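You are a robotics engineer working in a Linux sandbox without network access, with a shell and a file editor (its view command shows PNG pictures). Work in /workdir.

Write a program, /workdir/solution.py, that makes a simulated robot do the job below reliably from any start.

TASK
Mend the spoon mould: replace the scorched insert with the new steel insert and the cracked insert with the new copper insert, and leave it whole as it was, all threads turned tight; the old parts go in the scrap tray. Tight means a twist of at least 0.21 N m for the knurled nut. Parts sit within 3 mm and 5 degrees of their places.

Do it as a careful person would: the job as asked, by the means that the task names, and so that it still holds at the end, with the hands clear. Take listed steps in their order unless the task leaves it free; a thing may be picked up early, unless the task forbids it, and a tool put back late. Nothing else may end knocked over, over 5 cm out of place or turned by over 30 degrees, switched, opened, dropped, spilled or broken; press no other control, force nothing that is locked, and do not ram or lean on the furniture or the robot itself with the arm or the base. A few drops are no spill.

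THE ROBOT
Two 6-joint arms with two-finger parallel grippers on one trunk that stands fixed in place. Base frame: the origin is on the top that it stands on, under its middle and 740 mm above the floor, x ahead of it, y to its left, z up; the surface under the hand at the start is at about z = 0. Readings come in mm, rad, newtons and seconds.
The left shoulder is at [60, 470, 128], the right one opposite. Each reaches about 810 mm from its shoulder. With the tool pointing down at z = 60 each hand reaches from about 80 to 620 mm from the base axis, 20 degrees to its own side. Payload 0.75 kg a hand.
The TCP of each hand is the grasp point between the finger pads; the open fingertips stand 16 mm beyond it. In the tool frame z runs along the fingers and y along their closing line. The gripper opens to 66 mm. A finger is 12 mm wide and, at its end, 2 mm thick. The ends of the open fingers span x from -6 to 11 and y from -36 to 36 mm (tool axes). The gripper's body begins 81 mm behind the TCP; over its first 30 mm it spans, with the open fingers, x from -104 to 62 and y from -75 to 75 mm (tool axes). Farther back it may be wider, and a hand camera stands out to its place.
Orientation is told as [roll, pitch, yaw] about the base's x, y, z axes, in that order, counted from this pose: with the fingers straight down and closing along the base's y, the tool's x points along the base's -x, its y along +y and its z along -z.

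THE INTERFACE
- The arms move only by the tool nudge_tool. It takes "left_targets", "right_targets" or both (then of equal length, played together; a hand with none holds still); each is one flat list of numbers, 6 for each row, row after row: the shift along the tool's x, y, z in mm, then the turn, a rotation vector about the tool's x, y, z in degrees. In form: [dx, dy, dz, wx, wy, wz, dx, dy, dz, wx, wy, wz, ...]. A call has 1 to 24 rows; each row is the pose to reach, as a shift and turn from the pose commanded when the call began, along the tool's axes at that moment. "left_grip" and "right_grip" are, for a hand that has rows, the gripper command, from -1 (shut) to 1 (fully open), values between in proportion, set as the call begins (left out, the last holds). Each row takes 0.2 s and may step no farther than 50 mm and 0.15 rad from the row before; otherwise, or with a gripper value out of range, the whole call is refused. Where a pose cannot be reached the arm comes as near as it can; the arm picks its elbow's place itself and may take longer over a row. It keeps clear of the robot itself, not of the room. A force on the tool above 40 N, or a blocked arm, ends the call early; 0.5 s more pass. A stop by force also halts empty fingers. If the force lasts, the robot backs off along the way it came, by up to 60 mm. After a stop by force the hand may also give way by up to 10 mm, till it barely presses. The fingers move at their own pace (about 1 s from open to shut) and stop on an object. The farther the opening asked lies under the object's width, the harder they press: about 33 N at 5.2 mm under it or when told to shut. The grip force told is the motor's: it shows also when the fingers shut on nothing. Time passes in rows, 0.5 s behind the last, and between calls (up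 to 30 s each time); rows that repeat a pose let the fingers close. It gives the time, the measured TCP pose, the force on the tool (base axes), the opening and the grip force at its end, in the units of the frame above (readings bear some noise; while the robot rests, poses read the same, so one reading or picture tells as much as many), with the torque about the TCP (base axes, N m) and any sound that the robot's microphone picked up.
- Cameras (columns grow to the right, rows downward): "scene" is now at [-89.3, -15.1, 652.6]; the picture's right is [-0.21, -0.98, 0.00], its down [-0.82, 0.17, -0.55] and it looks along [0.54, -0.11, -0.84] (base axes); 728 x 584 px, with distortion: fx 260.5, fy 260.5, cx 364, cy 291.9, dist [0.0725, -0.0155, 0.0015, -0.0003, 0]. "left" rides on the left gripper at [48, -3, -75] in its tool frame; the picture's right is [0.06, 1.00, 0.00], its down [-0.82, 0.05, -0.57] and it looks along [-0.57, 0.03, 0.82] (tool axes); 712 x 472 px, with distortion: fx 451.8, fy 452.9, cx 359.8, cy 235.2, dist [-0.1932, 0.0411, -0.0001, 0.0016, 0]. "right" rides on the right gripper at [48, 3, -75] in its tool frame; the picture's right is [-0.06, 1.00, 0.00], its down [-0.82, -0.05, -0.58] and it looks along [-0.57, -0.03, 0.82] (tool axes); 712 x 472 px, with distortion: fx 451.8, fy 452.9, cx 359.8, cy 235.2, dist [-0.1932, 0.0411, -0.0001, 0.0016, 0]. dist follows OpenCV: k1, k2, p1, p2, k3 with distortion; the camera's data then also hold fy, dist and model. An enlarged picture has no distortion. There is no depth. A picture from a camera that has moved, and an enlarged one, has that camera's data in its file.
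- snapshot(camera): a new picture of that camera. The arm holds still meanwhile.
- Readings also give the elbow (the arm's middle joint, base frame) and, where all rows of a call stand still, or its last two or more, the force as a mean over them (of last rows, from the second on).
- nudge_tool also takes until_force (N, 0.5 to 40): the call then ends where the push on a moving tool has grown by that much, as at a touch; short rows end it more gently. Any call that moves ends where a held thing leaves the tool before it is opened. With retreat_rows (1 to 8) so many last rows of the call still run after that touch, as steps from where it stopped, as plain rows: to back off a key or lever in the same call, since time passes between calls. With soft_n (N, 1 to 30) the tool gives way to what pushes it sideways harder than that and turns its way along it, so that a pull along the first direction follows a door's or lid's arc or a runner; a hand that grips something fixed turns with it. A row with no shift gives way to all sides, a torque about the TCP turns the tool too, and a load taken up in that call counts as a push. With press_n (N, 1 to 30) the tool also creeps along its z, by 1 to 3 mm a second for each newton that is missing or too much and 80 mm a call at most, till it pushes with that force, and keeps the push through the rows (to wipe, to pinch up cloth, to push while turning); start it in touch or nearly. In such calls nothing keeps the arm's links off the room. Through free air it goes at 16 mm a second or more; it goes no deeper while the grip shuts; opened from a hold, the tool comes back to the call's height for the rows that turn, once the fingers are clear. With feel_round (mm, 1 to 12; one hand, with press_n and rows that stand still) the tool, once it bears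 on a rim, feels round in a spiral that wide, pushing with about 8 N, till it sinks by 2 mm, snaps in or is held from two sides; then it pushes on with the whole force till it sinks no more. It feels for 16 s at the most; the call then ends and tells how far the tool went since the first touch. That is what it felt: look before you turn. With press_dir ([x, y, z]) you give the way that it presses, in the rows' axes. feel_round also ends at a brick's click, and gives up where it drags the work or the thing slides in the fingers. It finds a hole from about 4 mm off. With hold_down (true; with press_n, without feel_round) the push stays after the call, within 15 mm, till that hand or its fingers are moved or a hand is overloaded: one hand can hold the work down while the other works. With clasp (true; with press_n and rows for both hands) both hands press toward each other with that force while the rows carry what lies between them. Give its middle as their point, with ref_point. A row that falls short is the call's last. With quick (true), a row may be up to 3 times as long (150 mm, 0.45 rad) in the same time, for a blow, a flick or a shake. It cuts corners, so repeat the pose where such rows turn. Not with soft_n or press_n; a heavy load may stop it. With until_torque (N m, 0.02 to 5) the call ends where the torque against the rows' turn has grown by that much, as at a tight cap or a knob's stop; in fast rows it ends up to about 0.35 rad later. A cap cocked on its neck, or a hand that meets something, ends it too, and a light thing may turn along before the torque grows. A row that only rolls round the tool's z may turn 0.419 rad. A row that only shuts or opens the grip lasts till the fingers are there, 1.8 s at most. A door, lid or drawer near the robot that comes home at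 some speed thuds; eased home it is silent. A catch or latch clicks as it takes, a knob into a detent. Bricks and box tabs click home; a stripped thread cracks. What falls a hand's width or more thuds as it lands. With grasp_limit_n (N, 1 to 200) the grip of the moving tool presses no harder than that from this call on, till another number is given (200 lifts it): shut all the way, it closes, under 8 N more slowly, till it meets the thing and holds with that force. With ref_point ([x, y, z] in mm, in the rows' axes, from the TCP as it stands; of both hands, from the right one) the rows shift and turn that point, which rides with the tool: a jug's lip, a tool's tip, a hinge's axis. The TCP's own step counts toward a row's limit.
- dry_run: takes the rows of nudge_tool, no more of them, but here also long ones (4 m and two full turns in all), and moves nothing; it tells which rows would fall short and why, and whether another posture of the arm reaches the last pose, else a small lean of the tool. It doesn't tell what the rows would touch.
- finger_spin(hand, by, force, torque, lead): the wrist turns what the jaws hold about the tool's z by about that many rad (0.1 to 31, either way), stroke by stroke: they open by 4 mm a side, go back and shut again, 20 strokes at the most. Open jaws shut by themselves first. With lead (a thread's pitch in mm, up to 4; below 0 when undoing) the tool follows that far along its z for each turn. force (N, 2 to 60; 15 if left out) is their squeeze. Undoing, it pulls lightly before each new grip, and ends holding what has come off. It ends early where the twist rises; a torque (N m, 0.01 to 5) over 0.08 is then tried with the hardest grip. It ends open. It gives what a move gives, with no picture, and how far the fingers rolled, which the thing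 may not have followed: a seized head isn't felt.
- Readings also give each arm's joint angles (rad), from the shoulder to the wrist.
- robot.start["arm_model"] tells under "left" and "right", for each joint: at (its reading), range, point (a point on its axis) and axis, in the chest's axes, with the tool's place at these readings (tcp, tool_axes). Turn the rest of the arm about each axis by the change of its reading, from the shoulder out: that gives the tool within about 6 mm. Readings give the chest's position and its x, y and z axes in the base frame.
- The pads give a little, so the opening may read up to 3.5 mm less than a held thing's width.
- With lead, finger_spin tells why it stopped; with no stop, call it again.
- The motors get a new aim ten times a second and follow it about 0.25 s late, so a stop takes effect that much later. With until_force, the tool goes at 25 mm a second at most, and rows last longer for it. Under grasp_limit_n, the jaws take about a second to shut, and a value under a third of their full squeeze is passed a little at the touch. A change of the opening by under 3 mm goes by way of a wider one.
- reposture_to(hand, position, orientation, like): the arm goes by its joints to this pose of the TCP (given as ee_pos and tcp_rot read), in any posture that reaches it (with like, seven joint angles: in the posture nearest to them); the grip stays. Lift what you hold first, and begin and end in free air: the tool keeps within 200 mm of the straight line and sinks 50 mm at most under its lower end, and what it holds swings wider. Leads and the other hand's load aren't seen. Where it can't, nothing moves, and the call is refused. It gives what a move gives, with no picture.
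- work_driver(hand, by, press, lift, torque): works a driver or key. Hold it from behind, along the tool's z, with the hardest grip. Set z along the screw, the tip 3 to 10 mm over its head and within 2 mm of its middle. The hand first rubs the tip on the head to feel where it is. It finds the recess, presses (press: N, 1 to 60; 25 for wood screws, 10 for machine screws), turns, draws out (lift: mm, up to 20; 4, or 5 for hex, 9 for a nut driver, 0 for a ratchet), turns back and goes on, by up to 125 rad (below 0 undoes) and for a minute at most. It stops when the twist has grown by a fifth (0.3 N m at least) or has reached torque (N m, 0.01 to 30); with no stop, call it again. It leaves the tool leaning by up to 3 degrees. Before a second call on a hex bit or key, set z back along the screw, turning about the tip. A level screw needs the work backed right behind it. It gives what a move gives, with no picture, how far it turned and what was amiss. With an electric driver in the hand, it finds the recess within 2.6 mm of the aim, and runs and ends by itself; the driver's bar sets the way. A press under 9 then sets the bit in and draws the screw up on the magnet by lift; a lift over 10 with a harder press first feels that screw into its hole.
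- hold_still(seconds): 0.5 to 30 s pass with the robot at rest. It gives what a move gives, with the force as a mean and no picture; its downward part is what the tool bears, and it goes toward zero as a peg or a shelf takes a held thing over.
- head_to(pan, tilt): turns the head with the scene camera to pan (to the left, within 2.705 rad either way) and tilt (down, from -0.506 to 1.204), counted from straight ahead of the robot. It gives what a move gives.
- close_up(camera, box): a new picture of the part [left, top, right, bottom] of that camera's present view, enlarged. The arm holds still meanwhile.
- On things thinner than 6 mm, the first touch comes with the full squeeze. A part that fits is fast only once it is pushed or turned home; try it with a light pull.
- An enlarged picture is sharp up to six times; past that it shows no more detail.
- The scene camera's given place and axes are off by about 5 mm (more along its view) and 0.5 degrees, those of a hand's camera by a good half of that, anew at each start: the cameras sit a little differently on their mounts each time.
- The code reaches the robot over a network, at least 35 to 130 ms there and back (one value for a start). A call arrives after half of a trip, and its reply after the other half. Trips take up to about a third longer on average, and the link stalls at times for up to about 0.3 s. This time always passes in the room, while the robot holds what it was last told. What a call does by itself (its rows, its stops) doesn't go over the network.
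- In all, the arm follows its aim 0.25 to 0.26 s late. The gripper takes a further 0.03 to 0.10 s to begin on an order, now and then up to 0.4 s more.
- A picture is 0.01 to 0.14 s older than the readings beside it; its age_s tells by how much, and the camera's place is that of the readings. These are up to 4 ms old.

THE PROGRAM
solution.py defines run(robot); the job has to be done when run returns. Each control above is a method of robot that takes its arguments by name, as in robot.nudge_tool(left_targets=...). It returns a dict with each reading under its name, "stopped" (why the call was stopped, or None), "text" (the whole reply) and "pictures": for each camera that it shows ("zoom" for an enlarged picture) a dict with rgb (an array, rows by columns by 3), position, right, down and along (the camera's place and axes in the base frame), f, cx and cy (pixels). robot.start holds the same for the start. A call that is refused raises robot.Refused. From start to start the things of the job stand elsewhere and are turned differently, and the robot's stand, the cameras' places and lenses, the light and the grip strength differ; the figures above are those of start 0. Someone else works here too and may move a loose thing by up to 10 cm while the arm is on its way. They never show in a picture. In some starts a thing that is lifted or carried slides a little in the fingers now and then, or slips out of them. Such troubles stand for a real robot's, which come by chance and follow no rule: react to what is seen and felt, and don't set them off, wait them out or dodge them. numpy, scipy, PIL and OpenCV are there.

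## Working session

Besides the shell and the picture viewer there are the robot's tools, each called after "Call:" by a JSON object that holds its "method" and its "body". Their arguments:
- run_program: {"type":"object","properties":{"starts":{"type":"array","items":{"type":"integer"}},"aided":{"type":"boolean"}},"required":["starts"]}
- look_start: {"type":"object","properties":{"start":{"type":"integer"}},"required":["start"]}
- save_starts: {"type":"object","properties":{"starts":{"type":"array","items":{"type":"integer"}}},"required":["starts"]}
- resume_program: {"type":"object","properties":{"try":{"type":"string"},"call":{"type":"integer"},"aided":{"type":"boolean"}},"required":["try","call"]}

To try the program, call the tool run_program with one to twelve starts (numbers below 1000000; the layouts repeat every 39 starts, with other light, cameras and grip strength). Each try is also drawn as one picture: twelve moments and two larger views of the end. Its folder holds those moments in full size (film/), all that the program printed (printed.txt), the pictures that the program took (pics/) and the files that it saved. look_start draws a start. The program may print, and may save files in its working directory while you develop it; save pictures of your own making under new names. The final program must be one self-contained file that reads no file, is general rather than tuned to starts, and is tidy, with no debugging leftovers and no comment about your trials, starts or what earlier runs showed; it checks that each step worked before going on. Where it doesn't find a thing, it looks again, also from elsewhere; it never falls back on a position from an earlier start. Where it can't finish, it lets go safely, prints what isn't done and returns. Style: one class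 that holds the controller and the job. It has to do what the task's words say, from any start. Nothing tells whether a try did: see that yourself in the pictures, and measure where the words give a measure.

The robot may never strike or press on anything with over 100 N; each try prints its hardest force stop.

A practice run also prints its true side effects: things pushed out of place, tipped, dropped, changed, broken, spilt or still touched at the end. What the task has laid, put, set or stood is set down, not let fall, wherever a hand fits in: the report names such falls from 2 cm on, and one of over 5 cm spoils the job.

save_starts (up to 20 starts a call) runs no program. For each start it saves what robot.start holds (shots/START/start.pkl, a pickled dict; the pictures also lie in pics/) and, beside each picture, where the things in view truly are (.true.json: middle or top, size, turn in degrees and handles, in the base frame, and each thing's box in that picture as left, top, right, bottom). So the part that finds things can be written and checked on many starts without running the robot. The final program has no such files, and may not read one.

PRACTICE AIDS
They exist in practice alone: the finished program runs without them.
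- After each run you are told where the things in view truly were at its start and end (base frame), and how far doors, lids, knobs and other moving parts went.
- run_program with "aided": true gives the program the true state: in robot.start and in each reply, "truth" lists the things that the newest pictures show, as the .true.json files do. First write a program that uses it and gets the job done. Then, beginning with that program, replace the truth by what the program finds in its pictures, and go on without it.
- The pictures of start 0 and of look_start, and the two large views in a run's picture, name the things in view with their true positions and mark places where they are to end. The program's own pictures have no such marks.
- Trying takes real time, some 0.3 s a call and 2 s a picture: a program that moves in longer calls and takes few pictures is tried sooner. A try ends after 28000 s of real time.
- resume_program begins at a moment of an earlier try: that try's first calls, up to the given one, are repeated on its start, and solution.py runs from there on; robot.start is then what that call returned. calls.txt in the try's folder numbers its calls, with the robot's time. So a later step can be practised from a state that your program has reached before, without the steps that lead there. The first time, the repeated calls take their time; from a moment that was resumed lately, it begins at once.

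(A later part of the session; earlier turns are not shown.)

Call:
{"method": "run_program", "body": {"starts": [6,19,2,8,3,17], "aided": true}}

```text
start 6: the program ran to its end; ended at 774 s after 634 calls; force stops 0; side effects: none; picture: runs/016_start6/film.png
truly, at the start (base frame, mm): mould bolster middle [267.0, -149.0, 45.0], turned -90.0 degrees; steel insert middle [295.0, 53.0, 17.0], turned 159.0 degrees; copper insert middle [344.0, 149.0, 17.0], turned 114.0 degrees; retainer frame middle [267.0, -149.0, 43.0], turned -90.0 degrees; sprue plate middle [267.0, -149.0, 63.0], turned -90.0 degrees; knurled nut middle [267.0, -47.0, 75.0], turned -90.0 degrees; knurled nut middle [268.0, -251.0, 75.0], turned -90.0 degrees; mould scrap top [306.0, -376.0, 10.0], turned -89.0 degrees; scrap tray middle [306.0, -376.0, 21.0], turned -89.0 degrees; red spoon case middle [367.0, 350.0, 10.0], turned 178.0 degrees; mould leaflet middle [550.0, -245.0, 133.0], turned -82.0 degrees; yellow spoon case middle [488.0, 310.0, 10.0], turned -174.0 degrees; green spoon case middle [627.0, 410.0, 10.0], turned 172.0 degrees; blue t-shirt middle [331.0, -700.0, 22.0], its own corners (two of the hem, then the upper outer ends) [[491.0, -810.0, 40.0], [221.0, -801.0, 34.0], [174.0, -678.0, 20.0], [469.0, -654.0, 36.0]], the middle of its top edge [297.0, -576.0, 44.0], 23% lying open; laundry basket middle [335.0, -700.0, 25.0], turned -90.0 degrees; service board middle [303.0, -141.0, 3.0], turned -89.0 degrees
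truly, at the end (base frame, mm): mould bolster middle [267.0, -149.0, 45.0], turned -90.0 degrees; steel insert middle [268.0, -105.0, 39.0], turned -90.0 degrees; copper insert middle [268.0, -191.0, 39.0], turned -90.0 degrees; retainer frame middle [268.0, -149.0, 43.0], turned -90.0 degrees; sprue plate middle [268.0, -149.0, 63.0], turned -90.0 degrees; knurled nut middle [267.0, -47.0, 83.0], turned 119.0 degrees; knurled nut middle [268.0, -251.0, 83.0], turned -89.0 degrees; scorched insert middle [274.0, -377.0, 21.0], turned -89.0 degrees; cracked insert middle [339.0, -375.0, 21.0], turned -89.0 degrees; mould scrap top [307.0, -376.0, 10.0], turned -89.0 degrees; scrap tray middle [307.0, -376.0, 21.0], turned -89.0 degrees; service board middle [303.0, -141.0, 3.0], turned -89.0 degrees; red spoon case middle [367.0, 350.0, 10.0], turned 178.0 degrees; mould leaflet middle [550.0, -245.0, 133.0], turned -82.0 degrees; yellow spoon case middle [488.0, 310.0, 10.0], turned -174.0 degrees; green spoon case middle [627.0, 410.0, 10.0], turned 172.0 degrees
The mould is mended.
calls 634 clock 774.0 real 1534

start 19: the program ran to its end; ended at 324 s after 206 calls; force stops 0; side effects: mould cover is still touched; picture: runs/016_start19/film.png
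truly, at the start (base frame, mm): mould bolster middle [306.0, -72.0, 45.0], turned -97.0 degrees; steel insert middle [128.0, -156.0, 11.0], turned -6.0 degrees; copper insert middle [408.0, 150.0, 17.0], turned -147.0 degrees; retainer frame middle [306.0, -72.0, 43.0], turned -97.0 degrees; sprue plate middle [306.0, -72.0, 63.0], turned -97.0 degrees; knurled nut middle [319.0, 29.0, 75.0], turned -97.0 degrees; knurled nut middle [292.0, -173.0, 75.0], turned -97.0 degrees; mould scrap top [304.0, -348.0, 10.0], turned -90.0 degrees; service board middle [306.0, -113.0, 3.0], turned -90.0 degrees; scrap tray middle [304.0, -348.0, 21.0], turned -90.0 degrees; mould leaflet middle [537.0, -144.0, 133.0], turned -86.0 degrees; red spoon case middle [367.0, 350.0, 10.0], turned 178.0 degrees; yellow spoon case middle [488.0, 310.0, 10.0], turned -174.0 degrees
truly, at the end (base frame, mm): mould bolster middle [305.0, -72.0, 46.0], turned -97.0 degrees; steel insert middle [1.0, -277.0, 11.0], turned -91.0 degrees; copper insert middle [409.0, 150.0, 17.0], turned -147.0 degrees; retainer frame middle [305.0, -73.0, 43.0], turned -97.0 degrees; sprue plate middle [305.0, -73.0, 77.0], turned -97.0 degrees; knurled nut middle [256.0, 117.0, 15.0], turned 42.0 degrees; knurled nut middle [173.0, -289.0, 9.0], turned 6.0 degrees; mould scrap top [304.0, -348.0, 10.0], turned -90.0 degrees; service board middle [306.0, -113.0, 3.0], turned -90.0 degrees; mould leaflet middle [537.0, -144.0, 133.0], turned -86.0 degrees; red spoon case middle [367.0, 350.0, 10.0], turned 178.0 degrees; scrap tray middle [304.0, -348.0, 21.0], turned -90.0 degrees; yellow spoon case middle [488.0, 310.0, 10.0], turned -174.0 degrees; green spoon case middle [627.0, 410.0, 10.0], turned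 172.0 degrees
FAILED RuntimeError('the sprue plate is stuck')
calls 206 clock 324.1 real 660

start 2: the program ran to its end; ended at 320 s after 186 calls; force stops 0; side effects: mould cover is still touched; picture: runs/016_start2/film.png
truly, at the start (base frame, mm): mould bolster middle [284.0, -46.0, 45.0], turned -89.0 degrees; steel insert middle [132.0, 20.0, 11.0], turned -67.0 degrees; copper insert middle [317.0, 275.0, 15.0], turned -147.0 degrees; retainer frame middle [284.0, -46.0, 43.0], turned -89.0 degrees; sprue plate middle [284.0, -46.0, 63.0], turned -89.0 degrees; knurled nut middle [283.0, 56.0, 75.0], turned -89.0 degrees; knurled nut middle [286.0, -148.0, 75.0], turned -89.0 degrees; mould scrap top [299.0, -301.0, 10.0], turned -86.0 degrees; service board middle [281.0, -66.0, 3.0], turned -86.0 degrees; blue t-shirt middle [331.0, -651.0, 22.0], its own corners (two of the hem, then the upper outer ends) [[490.0, -760.0, 40.0], [221.0, -751.0, 34.0], [174.0, -628.0, 20.0], [469.0, -605.0, 36.0]], the middle of its top edge [296.0, -526.0, 44.0], 23% lying open; laundry basket middle [335.0, -650.0, 25.0], turned -90.0 degrees; scrap tray middle [299.0, -301.0, 21.0], turned -86.0 degrees; mould leaflet middle [556.0, -152.0, 133.0], turned -86.0 degrees; yellow spoon case middle [488.0, 360.0, 10.0], turned -174.0 degrees; red spoon case middle [367.0, 400.0, 10.0], turned 178.0 degrees
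truly, at the end (base frame, mm): mould bolster middle [284.0, -46.0, 46.0], turned -89.0 degrees; steel insert middle [132.0, 20.0, 11.0], turned -67.0 degrees; copper insert middle [316.0, 275.0, 15.0], turned -148.0 degrees; retainer frame middle [284.0, -46.0, 43.0], turned -89.0 degrees; sprue plate middle [284.0, -46.0, 77.0], turned -89.0 degrees; knurled nut middle [128.0, 115.0, 9.0], turned 85.0 degrees; knurled nut middle [229.0, -210.0, 15.0], turned -77.0 degrees; mould scrap top [299.0, -300.0, 10.0], turned -86.0 degrees; service board middle [281.0, -66.0, 3.0], turned -86.0 degrees; red spoon case middle [367.0, 400.0, 10.0], turned 178.0 degrees; scrap tray middle [299.0, -300.0, 21.0], turned -86.0 degrees; mould leaflet middle [556.0, -152.0, 133.0], turned -86.0 degrees; yellow spoon case middle [488.0, 360.0, 10.0], turned -174.0 degrees; green spoon case middle [627.0, 460.0, 10.0], turned 172.0 degrees
FAILED RuntimeError('the sprue plate is stuck')
calls 186 clock 320.0 real 704

start 8: the program ran to its end; ended at 294 s after 179 calls; force stops 0; side effects: mould cover is still touched; picture: runs/016_start8/film.png
truly, at the start (base frame, mm): mould bolster middle [309.0, -76.0, 45.0], turned -77.0 degrees; steel insert middle [292.0, 218.0, 15.0], turned 68.0 degrees; copper insert middle [162.0, -60.0, 11.0], turned -4.0 degrees; retainer frame middle [309.0, -76.0, 43.0], turned -77.0 degrees; sprue plate middle [309.0, -76.0, 63.0], turned -77.0 degrees; knurled nut middle [286.0, 24.0, 75.0], turned -77.0 degrees; knurled nut middle [331.0, -175.0, 75.0], turned -77.0 degrees; mould scrap top [324.0, -315.0, 10.0], turned 69.0 degrees; service board middle [307.0, -114.0, 3.0], turned -89.0 degrees; scrap tray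 middle [324.0, -315.0, 21.0], turned 69.0 degrees; mould leaflet middle [555.0, -128.0, 133.0], turned -89.0 degrees; red spoon case middle [367.0, 350.0, 10.0], turned 178.0 degrees; yellow spoon case middle [488.0, 310.0, 10.0], turned -174.0 degrees
truly, at the end (base frame, mm): mould bolster middle [309.0, -76.0, 46.0], turned -77.0 degrees; steel insert middle [292.0, 218.0, 15.0], turned 68.0 degrees; copper insert middle [162.0, -60.0, 11.0], turned -4.0 degrees; retainer frame middle [309.0, -75.0, 43.0], turned -77.0 degrees; sprue plate middle [308.0, -76.0, 78.0], turned -77.0 degrees; knurled nut middle [247.0, 125.0, 15.0], turned 82.0 degrees; knurled nut middle [245.0, -164.0, 15.0], turned -132.0 degrees; mould scrap top [324.0, -314.0, 10.0], turned 69.0 degrees; service board middle [307.0, -114.0, 3.0], turned -89.0 degrees; mould leaflet middle [555.0, -128.0, 133.0], turned -89.0 degrees; red spoon case middle [367.0, 350.0, 10.0], turned 178.0 degrees; scrap tray middle [324.0, -314.0, 21.0], turned 69.0 degrees; yellow spoon case middle [488.0, 310.0, 10.0], turned -174.0 degrees; green spoon case middle [627.0, 410.0, 10.0], turned 172.0 degrees
FAILED RuntimeError('the sprue plate is stuck')
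calls 179 clock 293.7 real 640

start 3: the program ran to its end; ended at 370 s after 254 calls; force stops 0; side effects: mould worn0 is still touched; picture: runs/016_start3/film.png
truly, at the start (base frame, mm): mould bolster middle [317.0, -106.0, 45.0], turned -81.0 degrees; steel insert middle [194.0, -172.0, 16.0], turned 176.0 degrees; copper insert middle [300.0, 142.0, 17.0], turned 50.0 degrees; retainer frame middle [317.0, -106.0, 43.0], turned -81.0 degrees; sprue plate middle [317.0, -106.0, 63.0], turned -81.0 degrees; knurled nut middle [302.0, -5.0, 75.0], turned -81.0 degrees; knurled nut middle [332.0, -207.0, 75.0], turned -81.0 degrees; mould scrap top [324.0, -349.0, 10.0], turned 16.0 degrees; scrap tray middle [324.0, -349.0, 21.0], turned 16.0 degrees; red spoon case middle [367.0, 350.0, 10.0], turned 178.0 degrees; mould leaflet middle [544.0, -249.0, 133.0], turned -90.0 degrees; service board middle [306.0, -158.0, 3.0], turned -91.0 degrees; yellow spoon case middle [488.0, 310.0, 10.0], turned -174.0 degrees
truly, at the end (base frame, mm): mould bolster middle [317.0, -106.0, 46.0], turned -81.0 degrees; steel insert middle [194.0, -171.0, 15.0], turned 176.0 degrees; copper insert middle [300.0, 142.0, 17.0], turned 50.0 degrees; retainer frame middle [129.0, -259.0, 8.0], turned -75.0 degrees; sprue plate middle [21.0, -229.0, 13.0], turned -90.0 degrees; knurled nut middle [169.0, -10.0, 9.0], turned 50.0 degrees; knurled nut middle [151.0, -89.0, 9.0], turned 49.0 degrees; scorched insert middle [309.0, -66.0, 49.0], turned -81.0 degrees; cracked insert middle [323.0, -148.0, 39.0], turned -81.0 degrees; mould scrap top [324.0, -349.0, 10.0], turned 16.0 degrees; service board middle [306.0, -158.0, 3.0], turned -91.0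 degrees; red spoon case middle [367.0, 350.0, 10.0], turned 178.0 degrees; scrap tray middle [324.0, -349.0, 21.0], turned 16.0 degrees; mould leaflet middle [544.0, -249.0, 133.0], turned -90.0 degrees; yellow spoon case middle [488.0, 310.0, 10.0], turned -174.0 degrees; green spoon case middle [627.0, 410.0, 10.0], turned 172.0 degrees
FAILED RuntimeError('the scorched insert is stuck')
calls 254 clock 369.8 real 751

start 17: the program ran to its end; ended at 310 s after 173 calls; force stops 0; side effects: mould cover is still touched; picture: runs/016_start17/film.png
truly, at the start (base frame, mm): mould bolster middle [264.0, -51.0, 45.0], turned -75.0 degrees; steel insert middle [279.0, 121.0, 17.0], turned -171.0 degrees; copper insert middle [373.0, 216.0, 16.0], turned 138.0 degrees; retainer frame middle [264.0, -51.0, 43.0], turned -75.0 degrees; sprue plate middle [264.0, -51.0, 63.0], turned -75.0 degrees; knurled nut middle [237.0, 47.0, 75.0], turned -75.0 degrees; knurled nut middle [291.0, -150.0, 75.0], turned -75.0 degrees; mould scrap top [273.0, -302.0, 10.0], turned -89.0 degrees; service board middle [268.0, -67.0, 3.0], turned -89.0 degrees; mould leaflet middle [492.0, -79.0, 133.0], turned -88.0 degrees; blue t-shirt middle [331.0, -651.0, 22.0], its own corners (two of the hem, then the upper outer ends) [[490.0, -760.0, 40.0], [221.0, -751.0, 34.0], [174.0, -628.0, 20.0], [469.0, -605.0, 36.0]], the middle of its top edge [296.0, -526.0, 44.0], 23% lying open; laundry basket middle [335.0, -650.0, 25.0], turned -90.0 degrees; scrap tray middle [273.0, -302.0, 21.0], turned -89.0 degrees; red spoon case middle [367.0, 400.0, 10.0], turned 178.0 degrees; yellow spoon case middle [488.0, 360.0, 10.0], turned -174.0 degrees
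truly, at the end (base frame, mm): mould bolster middle [264.0, -51.0, 45.0], turned -75.0 degrees; steel insert middle [279.0, 121.0, 17.0], turned -171.0 degrees; copper insert middle [374.0, 216.0, 16.0], turned 138.0 degrees; retainer frame middle [265.0, -51.0, 43.0], turned -75.0 degrees; sprue plate middle [264.0, -52.0, 78.0], turned -75.0 degrees; knurled nut middle [80.0, 156.0, 9.0], turned 115.0 degrees; knurled nut middle [121.0, -275.0, 9.0], turned -67.0 degrees; mould scrap top [273.0, -302.0, 10.0], turned -89.0 degrees; service board middle [268.0, -67.0, 3.0], turned -89.0 degrees; red spoon case middle [367.0, 400.0, 10.0], turned 178.0 degrees; mould leaflet middle [492.0, -79.0, 133.0], turned -88.0 degrees; scrap tray middle [273.0, -302.0, 21.0], turned -89.0 degrees; yellow spoon case middle [488.0, 360.0, 10.0], turned -174.0 degrees; green spoon case middle [627.0, 460.0, 10.0], turned 172.0 degrees
FAILED RuntimeError('the sprue plate is stuck')
calls 173 clock 310.4 real 613
```

```bash
cd /workdir; for s in 19 2 8 3 17; do grep -B3 Traceback runs/016_start$s/log.txt | cut -c1-230 | head -3; done; grep -v -e travel -e settle -e ' roll' runs/016_start6/log.txt | sed 's/  */ /g' | cut -c1-200 | sed -n '7,80p'
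```

```text
 199   317 p40  settle 2 [-0.9 -0.1 -4.3] -> [ 0.2  0.2  0.1] [ 0.6 -0.2  0. ] sag [-0.4 -1.9  0.4  7.2 -1.8 -2.1]
 200   319 p40  settle 0 [-0.  -0.7 -0.4] -> [-0.  -0.7 -0.4] [ 0.1 -0.1 -0.2] sag [-0.6 -2.7  2.9  7.1 -4.2 -1.4]
 206   324 p40  feel False plan [  5.8  11.6  17.4  23.1  28.9] got [  0.3   2.4   6.8  10.2  13.7] F [-11 -14 -12 -16 -14]
 179   313 p34  settle 2 [-1.8 -1.  -5.2] -> [-0.3 -0.7 -1.4] [ 0.6 -0.3 -0. ] sag [ -4.2 -13.2   5.5  15.9  -3.3  -6.8]
 180   314 p34  settle 0 [-0.   0.3  0.8] -> [-0.   0.3  0.8] [ 0.1 -0.  -0.1] sag [ -4.  -13.5   5.1  15.9  -3.   -5.5]
 186   320 p34  feel False plan [  5.8  11.5  17.3  23.1  28.8] got [  1.4   3.8   7.3  10.7  13.1] F [-12 -13 -13 -14 -16]
 172   287 p35  settle 1 [ 1.  -1.9 -7.3] -> [ 0.6  0.3  0.9] [ 0.9 -0.2 -0. ] sag [ 0.4 -7.8  1.9  0.6 -3.4  1.6]
 173   288 p35  settle 0 [-0.3  0.5 -0.6] -> [-0.3  0.5 -0.6] [ 0.2 -0.  -0.1] sag [ 0.5 -7.8  2.6  1.  -5.7  2.1]
 179   294 p35  feel False plan [  5.8  11.6  17.4  23.2  29. ] got [  2.8   4.5   7.7  10.7  14.7] F [-11 -12 -13 -15 -15]
 247   364 p51  settle 1 [-0.9  1.5 -2.2] -> [-0.9 -1.1 -0. ] [-0.2 -0.4 -0. ] sag [ 0.8 -6.2  1.1  4.  -3.5 -0.9]
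 248   365 p51  settle 0 [-0.4 -0.2 -0.6] -> [-0.4 -0.2 -0.6] [-0.3 -0.   0.2] sag [ 1.4 -5.4  0.6  2.8 -2.3 -0.9]
 254   370 p51  feel False plan [  4.8   9.7  14.5  19.3  24.2] got [ 0.7  2.8  5.6  7.4  9.6] F [ -9 -11  -9  -9 -12]
 165   302 p32  settle 1 [-1.   0.2 -3.6] -> [ 0.7 -0.4 -0.6] [ 0.3 -0.2  0.2] sag [-3.7 -9.2 -2.7 15.4  1.9 -8.7]
 167   305 p32  settle 1 [-2.3  1.7  0.3] -> [-0.5 -0.1 -0.2] [ 0.2  0.1  0.1] sag [ -1.1 -10.1  -1.6  16.5   0.2  -8.3]
 173   310 p32  feel False plan [  5.8  11.5  17.3  23.1  28.9] got [  1.4   3.3   6.7  10.5  14.2] F [ -5 -12 -14 -14 -14]
 25 27 p19 ===== 1 making room real 65
 25 27 p19 ===== 2 taking off the left nut real 69
 28 37 p20 sight right ['0.90'] fix [-3.3 -1.6 -1.5] [ 0.4 0.6 0.2]
 28 37 p20 observe left nut 0.88 [-102.2 0. 61.8] [ -0. 0.1 -175.7] TRUE [-102. 0. 61.] yaw 0 tilt 0
 30 39 p21 sight right ['0.90'] fix [ 0.4 -0.2 -0.4] [ 0. -0.1 -0.1]
 30 39 p21 observe left nut 0.84 [-102. 0. 61.5] [ 0. 0.1 -175.7] TRUE [-102. 0. 61.] yaw 0 tilt 0
 76 121 p21 feel True plan [ 5.6 11.2 16.8 22.4 28. ] got [ 4.7 9.7 16.2 21.8 27.2] F [-6 -8 -7 -6 -7]
 77 121 p22 grip ['0.84'] [-0. -0.1 0.9] [ 0. -0.9 -0. ] w 27.2 at [-101.1 -0.8 96.2] [ 0.3 1.1 140. ] TRUE [-102. -1. 96.] yaw 165 tilt 1
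 79 126 p23 grip ['0.85'] [-0.1 -0.1 1.1] [-0.1 -1.1 0. ] w 27.2 at [-97.5 90.7 26.4] [ -0.1 0. 104.8] TRUE [-99. 91. 27.] yaw 130 tilt 1
 86 132 p23 feel False plan [ -2.8 -5.5 -8.3 -11. -13.8 -16.5] got [ -3.4 -6.6 -8.7 -11.4 -11.9 -12.2] F [ 5 4 4 7 13 15]
 90 135 p24 observe left nut 0.84 [-96.4 90.9 0. ] [ -0.9 0.5 104.5] TRUE [-99. 91. 0.] yaw 129 tilt 0
 90 135 p24 ===== 3 taking off the right nut real 302
 93 142 p25 sight right ['0.89'] fix [ 1.7 1.4 1.5] [-0.6 -0.5 0. ]
 93 142 p25 observe right nut 0.92 [102. -0. 61.3] [ 0.1 0. 0. ] TRUE [ 102. 1. 61.] yaw 0 tilt 0
 95 144 p26 sight right ['0.90'] fix [ 0.4 -0.6 0. ] [-0.1 0.1 -0.2]
 95 144 p26 observe right nut 0.91 [101.9 -0. 61.2] [ 0.1 0.1 0. ] TRUE [ 102. 1. 61.] yaw 0 tilt 0
 140 233 p26 feel True plan [ 5.6 11.2 16.8 22.4 28. ] got [ 5.7 11. 16.8 22.4 27.7] F [-6 -7 -7 -7 -8]
 141 233 p27 grip ['0.81'] [-0.7 -0.2 0.5] [-0.1 -0.6 0. ] w 29.0 at [102.9 -0.7 96.8] [ -0.1 0.7 121.3] TRUE [ 102. 0. 97.] yaw 122 tilt 0
 143 238 p28 grip ['0.85'] [-0.7 -0.2 0.7] [-0.4 -1.2 0.1] w 29.0 at [ 104.6 88.8 24.3] [-0.2 1.1 89.5] TRUE [ 104. 91. 25.] yaw 90 tilt 0
 150 244 p28 feel False plan [ -2.7 -5.4 -8.1 -10.8 -13.4 -16.1] got [ -2.4 -5.4 -7.7 -11.1 -11.3 -11.6] F [ 5 4 5 7 11 19]
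 154 247 p29 observe right nut 0.79 [103.5 89.1 -0.3] [-0.1 -0. 89.6] TRUE [ 102. 91. 0.] yaw 90 tilt 0
 154 247 p29 ===== 4 taking off the sprue plate real 587
 162 262 p34 sight right ['0.89'] fix [-1.2 -0.2 -0.4] [-0.2 0.4 0.1]
 162 262 p34 observe sprue plate 0.91 [ 0.2 -0.1 45.5] [-0.1 -0.1 -0. ] TRUE [ 0. 0. 45.] yaw 0 tilt 0
 164 265 p35 sight right ['0.90'] fix [ 0.2 -0.6 0.1] [ 0. -0. -0.1]
 164 265 p35 observe sprue plate 0.89 [ 0.3 -0.1 45.6] [-0.1 -0.1 -0. ] TRUE [ 0. 0. 45.] yaw 0 tilt 0
 176 276 p35 feel True plan [ 5.8 11.5 17.3 23.1 28.9 34.6 40.4 46.2 52. ] got [ 2. 4.8 7.8 10.9 16.3 22.8 28.1 33.5 40. ] F [-12 -12 -14 -15 -15 -14 -15 -15 -14]
 177 276 p36 grip ['0.90'] [-1. -0.1 -0.5] [-0. -0.4 0.1] w 55.8 at [ 1.5 -2.4 85.4] [-1. -1.4 -0. ] TRUE [ 0. -2. 81.] yaw 0 tilt 2
 179 280 p37 grip ['0.90'] [-1.1 -0.1 -0.5] [ 0. -0.3 0.1] w 55.8 at [ 3.6 -132.5 15.7] [-0.2 -0.7 -0.9] TRUE [ 6. -132. 12.] yaw -1 tilt 1
 184 284 p37 feel False plan [ -2.8 -5.6 -8.5 -11.3] got [-3.5 -5.6 -6.5 -6.6] F [ 0 2 11 21]
 188 287 p38 observe sprue plate 0.90 [ 1.7 -129.3 -4. ] [-0.1 0.2 -0.5] TRUE [ 5. -129. -6.] yaw 0 tilt 0
 188 287 p38 ===== 5 taking off the retainer frame real 661
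 197 300 p44 sight right ['0.89'] fix [ 0.4 0.7 1. ] [-0.1 0.3 0. ]
 197 300 p44 observe retainer frame 0.94 [ 0.4 -0.1 29.1] [-0. 0.2 -0. ] TRUE [ 0. 0. 29.] yaw 0 tilt 0
 199 302 p45 sight right ['0.89'] fix [ 0.2 -1. -0.4] [-0. -0.1 -0. ]
 199 302 p45 observe retainer frame 0.90 [ 0.3 -0.1 28.7] [-0.1 0.3 -0.1] TRUE [ 0. 0. 29.] yaw 0 tilt 0
 215 316 p45 feel True plan [ 5.7 11.5 17.2 23. 28.7 34.4 40.2 45.9 51.7 57.4 63.1 68.9] got [ 1.6 5.4 11.2 17. 23.1 28.7 33.7 39.1 45.7 51.7 56.8 61.9] F [ -8 -13 -13 -13 -13 -13 -13 -13 -12 -10 -11 
 216 316 p46 grip ['0.85'] [ 0.1 -0.1 -0.1] [ 0.1 0.1 -0.3] w 55.5 at [ 2.8 -1.4 91.3] [-0.8 -0.5 -0.1] TRUE [ 2. -2. 89.] yaw 0 tilt 1
 218 321 p47 grip ['0.83'] [ 0.1 -0.1 -0.1] [ 0.1 0.1 -0.3] w 55.5 at [ 63.1 -230.6 15.6] [ 0.3 -0.6 0. ] TRUE [ 68. -230. 11.] yaw 0 tilt 1
 223 325 p47 feel False plan [ -2.9 -5.7 -8.6 -11.5] got [-3. -5.5 -7. -7.1] F [ 2 4 14 27]
 227 328 p48 observe retainer frame 0.79 [ 59.8 -229.5 -4.7] [ 0. 1. -0.8] TRUE [ 65. -230. -6.] yaw -1 tilt 0
 227 328 p48 ===== 6 telling the inserts apart real 735
 230 335 p49 ===== 7 scrapping the scorched insert real 743
 232 340 p50 sight right ['0.82'] fix [-1.1 1.2 -0.5] [-0. -0.1 0.1]
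 232 340 p50 observe scorched insert 0.80 [-43. 0.3 22.4] [ 0.5 0.1 -0.2] TRUE [-43. 0. 22.] yaw 0 tilt 0
 234 342 p51 sight right ['0.79'] fix [ 0.6 -0.5 -0.3] [-0.1 0.2 0. ]
 234 342 p51 observe scorched insert 0.77 [-42.8 0.3 22.6] [ 0.5 -0.1 -0.2] TRUE [-43. 0. 22.] yaw 0 tilt 0
 242 350 p51 feel True plan [ 4.9 9.8 14.7 19.5 24.4] got [ 1.6 4.3 6.3 11.2 15.4] F [-10 -11 -11 -11 -12]
 243 350 p52 grip ['0.85'] [-0.9 -0.2 -2.4] [-0.4 0.2 -0.4] w 33.8 at [-40.8 -1.8 38.3] [-0.7 -1.6 -0.1] TRUE [-41. -2. 36.] yaw 0 tilt 1
 245 353 p53 observe scrap tray 0.97 [227.4 31.8 -0.7] [ 1.6 0.5 -179.3] TRUE [ 227. 39. 0.] yaw 1 tilt 0
 247 356 p54 grip ['0.78'] [-0.9 -0.2 -2.4] [-0.4 0.2 -0.4] w 33.8 at [227. -0.1 30.9] [ 0. 0.3 0.5] TRUE [ 227. 5. 31.] yaw 1 tilt 1
 254 361 p54 feel False plan [ -2.8 -5.5 -8.3 -11.1 -13.8 -16.6] got [ -3. -5.7 -8.2 -10.8 -12. -12.3] F [ 3 2 2 2 13 22]
 258 365 p55 observe scorched insert 0.86 [ 229. 0.3 3.1] [-1.2 -0.6 0.8] TRUE [ 228. 7. 4.] yaw 1 tilt 0
 258 365 p55 ===== 8 fitting the steel insert real 793
 262 379 p56 observe steel insert 0.61 [-201.5 27.8 0.9] [ 0.6 -0.8 -110.5] TRUE [-201. 28. 0.] yaw -111 tilt 0
 264 381 p57 observe steel insert 0.76 [-201.8 28.4 1.2] [ -0.4 -0.2 -110.6] TRUE [-201. 28. 0.] yaw -111 tilt 0
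 275 392 p57 feel True plan [ 6. 12. 18.] got [ 0.4 2.2 4.6] F [ -5 -11 -11]
 276 392 p58 grip ['0.74'] [ 6.1 0.1 -1.6] [ 0.3 -0.1 -180. ] w 33.8 at [-205. 26.8 6.2] [ -0.9 -1.1 -110.6] TRUE [-205. 26. 4.] yaw -111 tilt 1
 279 400 p59 grip ['0.76'] [ 6.2 0. -1.7] [ 0.6 -0.1 179.9] w 33.8 at [-198.1 -12.1 23.6] [ 0. 0.3 -15.5] TRUE [-198. -13. 22.] yaw -16 tilt 1
 284 404 p59 feel False plan [ -2.9 -5.9 -8.8 -11.7] got [-3.4 -6.2 -8. -8.1] F [ 1 1 5 10]
 288 408 p60 observe steel insert 0.72 [-198.2 -9.6 0.7] [ -0.1 0.1 -15.2] TRUE [-198. -10. 0.] yaw -15 tilt 0
 292 420 p61 observe steel insert 0.68 [-197.7 -6.8 1.9] [ 0.5 0.2 -15.7] TRUE [-198. -10. 0.] yaw -15 tilt 0
 294 422 p62 observe steel insert 0.77 [-198.1 -7.2 1.4] [ 0.3 0.3 -15.7] TRUE [-198. -10. 0.] yaw -15 tilt 0
 302 430 p62 feel True plan [ 6. 12. 18.] got [ 1.5 1.9 6.3] F [-2 -5 -8]
 303 430 p63 grip ['0.85'] [-0.3 -0. -1.3] [ 0.8 0.2 -0.1] w 33.8 at [-194.6 -8.3 8.3] [ 0.5 -1.3 -15.6] TRUE [-195. -11. 5.] yaw -15 tilt 1
 305 434 p64 grip ['0.82'] [-0.3 0. -1.4] [ 0.7 0.3 -0.2] w 33.8 at [-40.5 -1. 51. ] [-0.3 -0.1 -0.2] TRUE [-41. -1. 50.] yaw 0 tilt 1
 305 434 p64 sight right ['0.82', '0.85'] fix [-0.3 -0.7 0.3] [ 0.3 -0.2 -0. ] held [-39.9 -1.3 51.3] [-0.1 0.1 -0.3] TRUE [-41. -1. 50.] yaw 0 tilt 1
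 307 436 p65 grip ['0.78'] [-0.3 0. -1.4] [ 0.8 0.2 -0.3] w 33.8 at [-44.7 0.6 38.4] [ 0.8 1.5 0. ] TRUE [-45. 0. 36.] yaw 0 tilt 2
 307 436 p65 sight right ['0.78', '0.84'] fix [ 0.2 -0.3 -0.2] [ 0.1 0. -0.1] held [-44.4 0.8 38.2] [ 0.8 1.6 -0.1] TRUE [-45. 0. 36.] yaw 0 tilt 2
 320 448 p65 feel False plan [ -6. -9. -12.] got [-4.9 -4.9 -5.7] F [ 1 5 4]
 321 448 p66 grip ['0.77'] [ 0. 0. -1.4] [ 0.6 -1.2 -0.2] w 33.8 at [-44.6 -0.3 28.6] [ 0. 1.8 -0.1] TRUE [-45. 0. 26.] yaw 0 tilt 2
 324 450 p67 grip ['0.77'] [ 0.2 -0. -1.5] [ 0.5 -2.1 -0.1] w 33.8 at [-43.5 -0.3 33.9] [-0.7 1.9 -0.2] TRUE [-44. -1. 31.] yaw 0 tilt 2
 326 451 p68 grip ['0.76'] [ 0.3 0. -1.5] [ 0.5 -2.2 -0.1] w 33.8 at [-44.6 0.2 38. ] [ 0.4 1.2 0.2] TRUE [-45. 0. 36.] yaw 0 tilt 1
 326 451 p68 sight right ['0.76', '0.85'] fix [-0.2 -0.2 -0.2] [ 0. 0. 0.] held [-44.4 -0. 37.8] [ 0.4 1.2 0.2] TRUE [-45. 0. 36.] yaw 0 tilt 1
```

```bash
cd /workdir && grep -v -e travel -e ' roll' runs/016_start6/log.txt | sed 's/  */ /g; s/\[ /[/g' | awk '$1>=305' | grep -v -e 'observe .* insert' | cut -c1-190 | awk '$1<=345 || $1>=490' | sed -n '1,100p'
```

```text
 305 434 p64 grip ['0.82'] [-0.3 0. -1.4] [0.7 0.3 -0.2] w 33.8 at [-40.5 -1. 51. ] [-0.3 -0.1 -0.2] TRUE [-41. -1. 50.] yaw 0 tilt 1
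 305 434 p64 sight right ['0.82', '0.85'] fix [-0.3 -0.7 0.3] [0.3 -0.2 -0. ] held [-39.9 -1.3 51.3] [-0.1 0.1 -0.3] TRUE [-41. -1. 50.] yaw 0 tilt 1
 306 436 p64 settle 0 [0.3 -0.1 -2.5] -> [0.3 -0.1 -2.5] [-0.6 0.2 0. ] sag [-0.2 -11.9 0.1 12.5 -4.2 -2.8]
 307 436 p65 grip ['0.78'] [-0.3 0. -1.4] [0.8 0.2 -0.3] w 33.8 at [-44.7 0.6 38.4] [0.8 1.5 0. ] TRUE [-45. 0. 36.] yaw 0 tilt 2
 307 436 p65 sight right ['0.78', '0.84'] fix [0.2 -0.3 -0.2] [0.1 0. -0.1] held [-44.4 0.8 38.2] [0.8 1.6 -0.1] TRUE [-45. 0. 36.] yaw 0 tilt 2
 317 446 p65 settle 10 [0. 0. -3.3] -> [0.5 -0.1 0.6] [-0.1 0.2 0.1] sag [-0.7 -15. -3.3 16.1 -2. -9.8]
 320 448 p65 feel False plan [-6. -9. -12.] got [-4.9 -4.9 -5.7] F [1 5 4]
 321 448 p66 grip ['0.77'] [0. 0. -1.4] [0.6 -1.2 -0.2] w 33.8 at [-44.6 -0.3 28.6] [0. 1.8 -0.1] TRUE [-45. 0. 26.] yaw 0 tilt 2
 324 450 p67 grip ['0.77'] [0.2 -0. -1.5] [0.5 -2.1 -0.1] w 33.8 at [-43.5 -0.3 33.9] [-0.7 1.9 -0.2] TRUE [-44. -1. 31.] yaw 0 tilt 2
 325 451 p67 settle 0 [0.5 -0.2 -2.1] -> [0.5 -0.2 -2.1] [-0.3 -0.1 -0.2] sag [-0.5 -15.7 -3.4 14.6 -2.5 -8. ]
 326 451 p68 grip ['0.76'] [0.3 0. -1.5] [0.5 -2.2 -0.1] w 33.8 at [-44.6 0.2 38. ] [0.4 1.2 0.2] TRUE [-45. 0. 36.] yaw 0 tilt 1
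 326 451 p68 sight right ['0.76', '0.85'] fix [-0.2 -0.2 -0.2] [0. 0. 0.] held [-44.4 -0. 37.8] [0.4 1.2 0.2] TRUE [-45. 0. 36.] yaw 0 tilt 1
 330 455 p68 settle 4 [0.7 -0.1 -2.9] -> [0.3 0.2 -0.7] [-0.1 -0. 0.2] sag [0.5 -15.3 -2.8 12.9 -2.6 -6.7]
 334 458 p68 feel True plan [-6. -9. -12. -15.] got [-6.2 -7.1 -10.5 -12.6] F [-3 3 0 3]
 335 458 p69 grip ['0.73'] [0.2 0. -1.5] [0.8 -1.9 -0.2] w 33.8 at [-42.1 -0. 23.1] [-0. -0.6 0.1] TRUE [-43. 0. 22.] yaw 0 tilt 1
 336 459 p69 feel False plan [-6.2] got [-0.4] F [14]
 337 459 p70 grip ['0.77'] [0.3 0.1 -1.5] [0.8 -2.5 -0.1] w 33.8 at [-42.7 0.2 22.6] [-0. 0.1 0.2] TRUE [-43. 0. 22.] yaw 0 tilt 0
 342 464 p71 sight right ['0.75'] fix [-0.5 0.8 0.6] [-0.2 -0.1 0.1]
 342 464 p71 ===== 9 scrapping the cracked insert real 949
 344 467 p72 sight right ['0.80'] fix [1.4 0.9 0.3] [-0.1 -0.1 0. ]
 490 626 p102 settle 1 [-2.3 -0.6 -4.9] -> [-0.5 -1. -0.9] [0.2 -0.2 0.1] sag [-1.1 -11.9 -2.3 16.6 1.6 -11.2]
 492 628 p102 settle 1 [-0.7 0.9 0. ] -> [-0.2 -0.2 0.6] [0.1 0.1 0. ] sag [-0.1 -12.9 -2.2 17.9 -0.6 -10.7]
 496 632 p102 feel True plan [6. 12. 18.] got [1.4 6.9 12.2] F [-13 -15 -15]
 497 632 p103 grip ['0.90'] [-0.2 -0.1 -0.6] [0. -0.5 0. ] w 55.8 at [4.1 -130. 8.9] [0.3 -0.4 -0.3] TRUE [8. -129. 5.] yaw 0 tilt 0
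 499 636 p104 grip ['0.89'] [-0.2 -0.1 -0.6] [0. -0.6 0.1] w 55.8 at [0.4 -2.4 98.6] [-0.5 0.1 0.4] TRUE [0. -1. 96.] yaw 1 tilt 1
 500 636 p105 sight right ['0.89', '0.75', '0.89'] fix [0.1 0.4 -1.5] [0.1 -0.1 0.1] held [-0. -2.3 97.1] [-0.4 0.2 0.5] TRUE [0. -1. 96.] yaw 1 tilt 1
 503 639 p105 settle 2 [-0.8 -0.6 -3.4] -> [0.4 -0.1 2.3] [0.3 -0.4 0.1] sag [0.6 -18.7 -4.7 11.6 -0.3 -5.7]
 504 639 p106 grip ['0.88'] [-0.2 -0.1 -0.5] [0.1 -0.5 0.1] w 55.8 at [-0.6 -0.1 84.2] [0.3 0.5 -0.2] TRUE [0. 0. 83.] yaw 0 tilt 1
 505 639 p107 sight right ['0.88', '0.75', '0.94'] fix [0.2 -0.7 -0.6] [-0.2 -0.1 -0.1] held [0.2 0.2 83.6] [0.4 0.3 -0.2] TRUE [0. 0. 83.] yaw 0 tilt 1
 509 644 p107 settle 4 [0.1 0.5 2. ] -> [0.2 -0.2 0.7] [0.4 0.4 -0. ] sag [-2.1 -24.4 -5.3 14.9 0.6 -6.5]
 513 647 p107 feel True plan [-6. -9. -12. -15.] got [-4.1 -8.2 -10.5 -13.8] F [-2 -4 -2 -3]
 514 647 p108 grip ['0.89'] [-0.3 -0.1 -0.5] [0. -0.5 0.1] w 55.8 at [0.5 -0.5 71.1] [-0.3 -1.3 0. ] TRUE [0. 0. 69.] yaw 0 tilt 1
 522 653 p108 feel False plan [-4.9 -8.7 -12.4 -16.2 -20. -23.7 -27.5 -31.2] got [-4. -7.8 -11.4 -15.7 -18.9 -22.6 -26.2 -26.6] F [-1 0 0 0 0 0 0 14]
 523 653 p109 grip ['0.85'] [-0.1 -0.1 -1. ] [0.6 -0.1 0. ] w 55.8 at [0.2 0.2 45. ] [0.5 -0.7 0. ] TRUE [0. 1. 45.] yaw 0 tilt 1
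 528 659 p110 sight right ['0.87'] fix [-1.7 0.8 1.2] [0.4 -0. 0.2]
 528 659 p110 observe sprue plate 0.90 [0.1 0. 45.3] [0.2 -0. -0. ] TRUE [0. 1. 45.] yaw 0 tilt 0
 528 659 p110 ===== 13 fitting the left nut real 1311
 530 665 p111 observe left nut 0.88 [-97.3 90.1 -0.1] [-0.9 0.2 104.5] TRUE [-98. 91. 0.] yaw 129 tilt 0
 532 667 p112 observe left nut 0.84 [-98.3 89.4 0.3] [-0. 0.3 104.5] TRUE [-98. 91. 0.] yaw 129 tilt 0
 533 668 p112 settle 1 [-0.5 2.5 2.1] -> [0.8 -0.3 -0.3] [0.1 -0.5 -0.2] sag [-0.3 -20.8 -5.2 12.7 -1.6 -4.3]
 540 675 p112 settle 6 [1. -0.3 -1.9] -> [-0. -0.5 -0.1] [0.2 -0.2 -0.1] sag [-0.5 -17.2 -0.1 12.3 -0.6 -3.5]
 544 678 p112 feel True plan [6. 12. 18.] got [2.7 8.3 14.6] F [-6 -6 -8]
 545 678 p113 grip ['0.85'] [-0.6 -0.1 0.3] [-0.1 -0.2 0.2] w 26.8 at [-97.5 87.8 14.5] [-0.3 1.1 104.4] TRUE [-98. 90. 15.] yaw 129 tilt 0
 549 692 p114 grip ['0.81'] [-0.7 -0.1 0.4] [-0. -0.1 0.2] w 26.8 at [-89.6 -1.2 99.5] [0.1 -0.1 -175.8] TRUE [-89. 0. 97.] yaw -151 tilt 2
 549 692 p114 sight right ['0.81', '0.88'] fix [-0.2 -1.3 -1. ] [0.4 0.3 0.1] held [-88.4 -1.5 98.6] [0.4 -0.5 -175.7] TRUE [-89. 0. 97.] yaw -151 tilt 2
 552 696 p114 settle 2 [0.7 1.7 -1.9] -> [-0.7 -0.4 -0.6] [0.1 0.1 -0. ] sag [-1.9 -16.8 -6.9 12.9 0.3 -4.8]
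 553 696 p115 grip ['0.80'] [-0.6 -0.1 0.3] [-0. -0. 0.3] w 26.8 at [-102.9 1. 87.2] [-0.5 -0.7 -175.7] TRUE [-103. 2. 87.] yaw -151 tilt 2
 553 696 p115 sight right ['0.80', '0.89'] fix [0. -0.2 0.6] [0.3 -0.1 0. ] held [-102.8 1. 87.8] [-0.6 -0.9 -175.7] TRUE [-103. 2. 87.] yaw -151 tilt 2
 554 697 p115 settle 1 [-0.7 -0.2 -2.2] -> [0.1 -0.2 0.5] [-0.1 0.1 -0. ] sag [-2.5 -17. -7.1 13.6 1.2 -5.2]
 557 699 p115 feel False plan [-6. -9. -12.] got [-5.6 -5.7 -5.7] F [2 3 6]
 558 699 p116 grip ['0.79'] [-0.7 -0.1 0.4] [0. -0.1 0.3] w 26.8 at [-102.7 0.3 79.3] [-0. -0. -175.8] TRUE [-103. 2. 79.] yaw -151 tilt 1
 561 701 p117 grip ['0.80'] [-0.6 -0.1 0.3] [-0. -0.1 0.3] w 26.8 at [-103.6 0.9 92.2] [0.1 0. -175.9] TRUE [-104. 2. 91.] yaw -151 tilt 1
 563 703 p117 settle 1 [-0.2 -0.5 -4.5] -> [0.1 -0.9 0.6] [0.1 -0.2 0. ] sag [-2.6 -17.3 -5. 12.5 0.5 -4.6]
 564 703 p118 grip ['0.81'] [-0.7 -0.1 0.3] [-0.1 -0. 0.4] w 26.8 at [-103.3 0.1 86. ] [-0.3 -0.7 -175.7] TRUE [-104. 1. 85.] yaw -151 tilt 1
 564 703 p118 sight right ['0.81', '0.90'] fix [0.1 -0.1 -0. ] [-0.1 0.1 0. ] held [-103.2 0.2 85.9] [-0.2 -0.6 -175.7] TRUE [-104. 1. 85.] yaw -151 tilt 1
 565 704 p118 settle 1 [0. -0.7 -0.3] -> [0.1 -0.2 -0.2] [0.1 -0.2 0. ] sag [-2.4 -17.3 -4.4 12. -0.5 -4.5]
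 568 707 p118 feel False plan [-6. -9. -12.] got [-4.9 -6.4 -6.5] F [3 2 5]
 569 707 p119 grip ['0.78'] [-0.7 -0.1 0.4] [-0.1 -0.1 0.4] w 26.8 at [-102.7 -0.2 79.3] [0.2 0.2 -175.8] TRUE [-104. 1. 79.] yaw -151 tilt 1
 572 709 p120 grip ['0.81'] [-0.7 -0.1 0.4] [-0.1 -0.1 0.4] w 26.8 at [-103.4 0.9 92.4] [-0. 0.1 -175.8] TRUE [-104. 2. 92.] yaw -151 tilt 1
 574 711 p120 settle 1 [0.1 0.7 -3.5] -> [-0.5 0.3 0.1] [0.1 0.2 -0.2] sag [-2.6 -16.5 -5.6 13.6 0.4 -3.7]
 575 711 p121 grip ['0.82'] [-0.7 -0.1 0.4] [-0.2 -0.1 0.5] w 26.8 at [-102.2 0.8 86.5] [-0.6 -0.6 -175.6] TRUE [-103. 2. 86.] yaw -151 tilt 1
 575 711 p121 sight right ['0.82', '0.88'] fix [0.2 0.2 0.1] [-0. -0.1 -0. ] held [-102.4 1. 86.6] [-0.7 -0.6 -175.6] TRUE [-103. 2. 86.] yaw -151 tilt 1
 579 715 p121 settle 4 [-0.7 0.1 -1. ] -> [-0.2 0.1 -0.7] [0.1 0.2 0. ] sag [-2.9 -16.2 -5.3 14.3 -0.7 -6. ]
 583 718 p121 feel True plan [-6. -9. -12. -15.] got [-6.2 -9. -13.2 -13.7] F [1 1 -1 3]
 584 718 p122 grip ['0.82'] [-0.7 -0.1 0.4] [-0.3 -0. 0.5] w 26.8 at [-101.7 -0.6 72.4] [0.4 0.8 -175.8] TRUE [-102. 1. 71.] yaw -151 tilt 1
 587 720 p122 feel False plan [-4.7 -8.2 -11.8] got [-3.3 -3.4 -3.6] F [7 11 21]
 588 720 p123 grip ['0.79'] [-0.5 -0.2 0.4] [-0.5 -1. 0.6] w 26.8 at [-101.8 -1.4 68.7] [-0.2 0.4 -175.9] TRUE [-102. 0. 68.] yaw -151 tilt 0
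 593 726 p124 sight right ['0.84'] fix [-1.4 0.2 0.3] [-0. 0.1 0.1]
 593 726 p124 observe left nut 0.86 [-102.1 -1. 69.3] [-0.1 0.1 -175.7] TRUE [-102. 0. 68.] yaw -151 tilt 0
 593 726 p124 ===== 14 fitting the right nut real 1449
 597 738 p125 observe right nut 0.82 [104.6 86.4 -1.1] [-0.1 0.2 89.6] TRUE [102. 91. 0.] yaw 90 tilt 0
 599 740 p126 observe right nut 0.80 [103.8 85.7 -1.1] [0.2 0.5 89.6] TRUE [102. 91. 0.] yaw 90 tilt 0
 600 742 p126 settle 1 [-0.7 1.9 -4.5] -> [0.3 -0.5 -0.2] [0. 0.1 0.4] sag [1.7 -13.8 -5.5 8.4 2.5 -3.4]
 606 748 p126 settle 5 [-0.2 -1. -0.3] -> [-0.4 0.3 0.2] [0.4 -0.2 -0.2] sag [1.6 -11.3 -3.3 8.3 -0.5 -5.1]
 610 751 p126 feel True plan [6. 12. 18.] got [7.9 13.6 19.9] F [-7 -7 -7]
 611 751 p127 grip ['0.85'] [-1.3 -0.1 0.2] [0.2 -0.2 0.2] w 28.8 at [103.3 86.1 18.6] [0.2 0.2 89.6] TRUE [102. 92. 20.] yaw 90 tilt 1
 614 758 p128 grip ['0.87'] [-1.4 -0.1 0.4] [0. -0.2 0.2] w 28.8 at [89.4 -1.1 99.9] [0.2 -0. 0.1] TRUE [88. 3. 100.] yaw 1 tilt 2
 614 758 p128 sight right ['0.87', '0.88'] fix [1.7 1.3 1.1] [-0.4 -0.4 -0.2] held [88.2 0.7 100.9] [0.7 -0.4 -0.2] TRUE [88. 3. 100.] yaw 1 tilt 2
 617 761 p128 settle 2 [-0.2 -1. -5.8] -> [-0.6 0.1 -1.5] [-0.4 0.3 -0.2] sag [-1.1 -6.7 -6.9 9. 4.1 -5.9]
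 618 761 p129 grip ['0.88'] [-1.4 -0.2 0.4] [-0. -0.2 0.3] w 28.8 at [101.3 1.3 88.2] [1.2 1.4 0.2] TRUE [102. 4. 88.] yaw 1 tilt 0
 618 761 p129 sight right ['0.88', '0.89'] fix [0.5 0.1 0. ] [-0.1 -0. -0.1] held [101.3 1.8 88.2] [1.2 1.3 0. ] TRUE [102. 4. 88.] yaw 1 tilt 0
 620 763 p129 settle 2 [-1.1 -0. -2.5] -> [0.3 0.2 -0.1] [0.2 -0.2 -0.2] sag [-2.1 -7.1 -6.4 10.2 1.8 -7.1]
 624 766 p129 feel True plan [-6. -9. -12. -15.] got [-5.9 -8.9 -11.1 -14.7] F [-1 1 3 0]
 625 766 p130 grip ['0.87'] [-1.4 -0.1 0.3] [0. -0. 0.3] w 28.8 at [101.9 -1.6 70.9] [-1.2 -1.4 -0.2] TRUE [102. 1. 69.] yaw 1 tilt 3
 628 769 p130 feel False plan [-3.5 -6.9 -10.3] got [-2.3 -2.5 -2.7] F [0 6 12]
 629 769 p131 grip ['0.88'] [-1.3 -0. 0.3] [0.3 -0.3 0.4] w 28.8 at [101.1 -1.7 68.3] [0.5 0.9 -0.1] TRUE [102. 1. 68.] yaw 1 tilt 0
 634 774 p132 sight right ['0.83'] fix [-0.7 0.8 0.3] [0.1 0.1 0.3]
 634 774 p132 observe right nut 0.92 [102.1 -1. 68.7] [0.1 0.1 0. ] TRUE [102. 1. 68.] yaw 1 tilt 0
```

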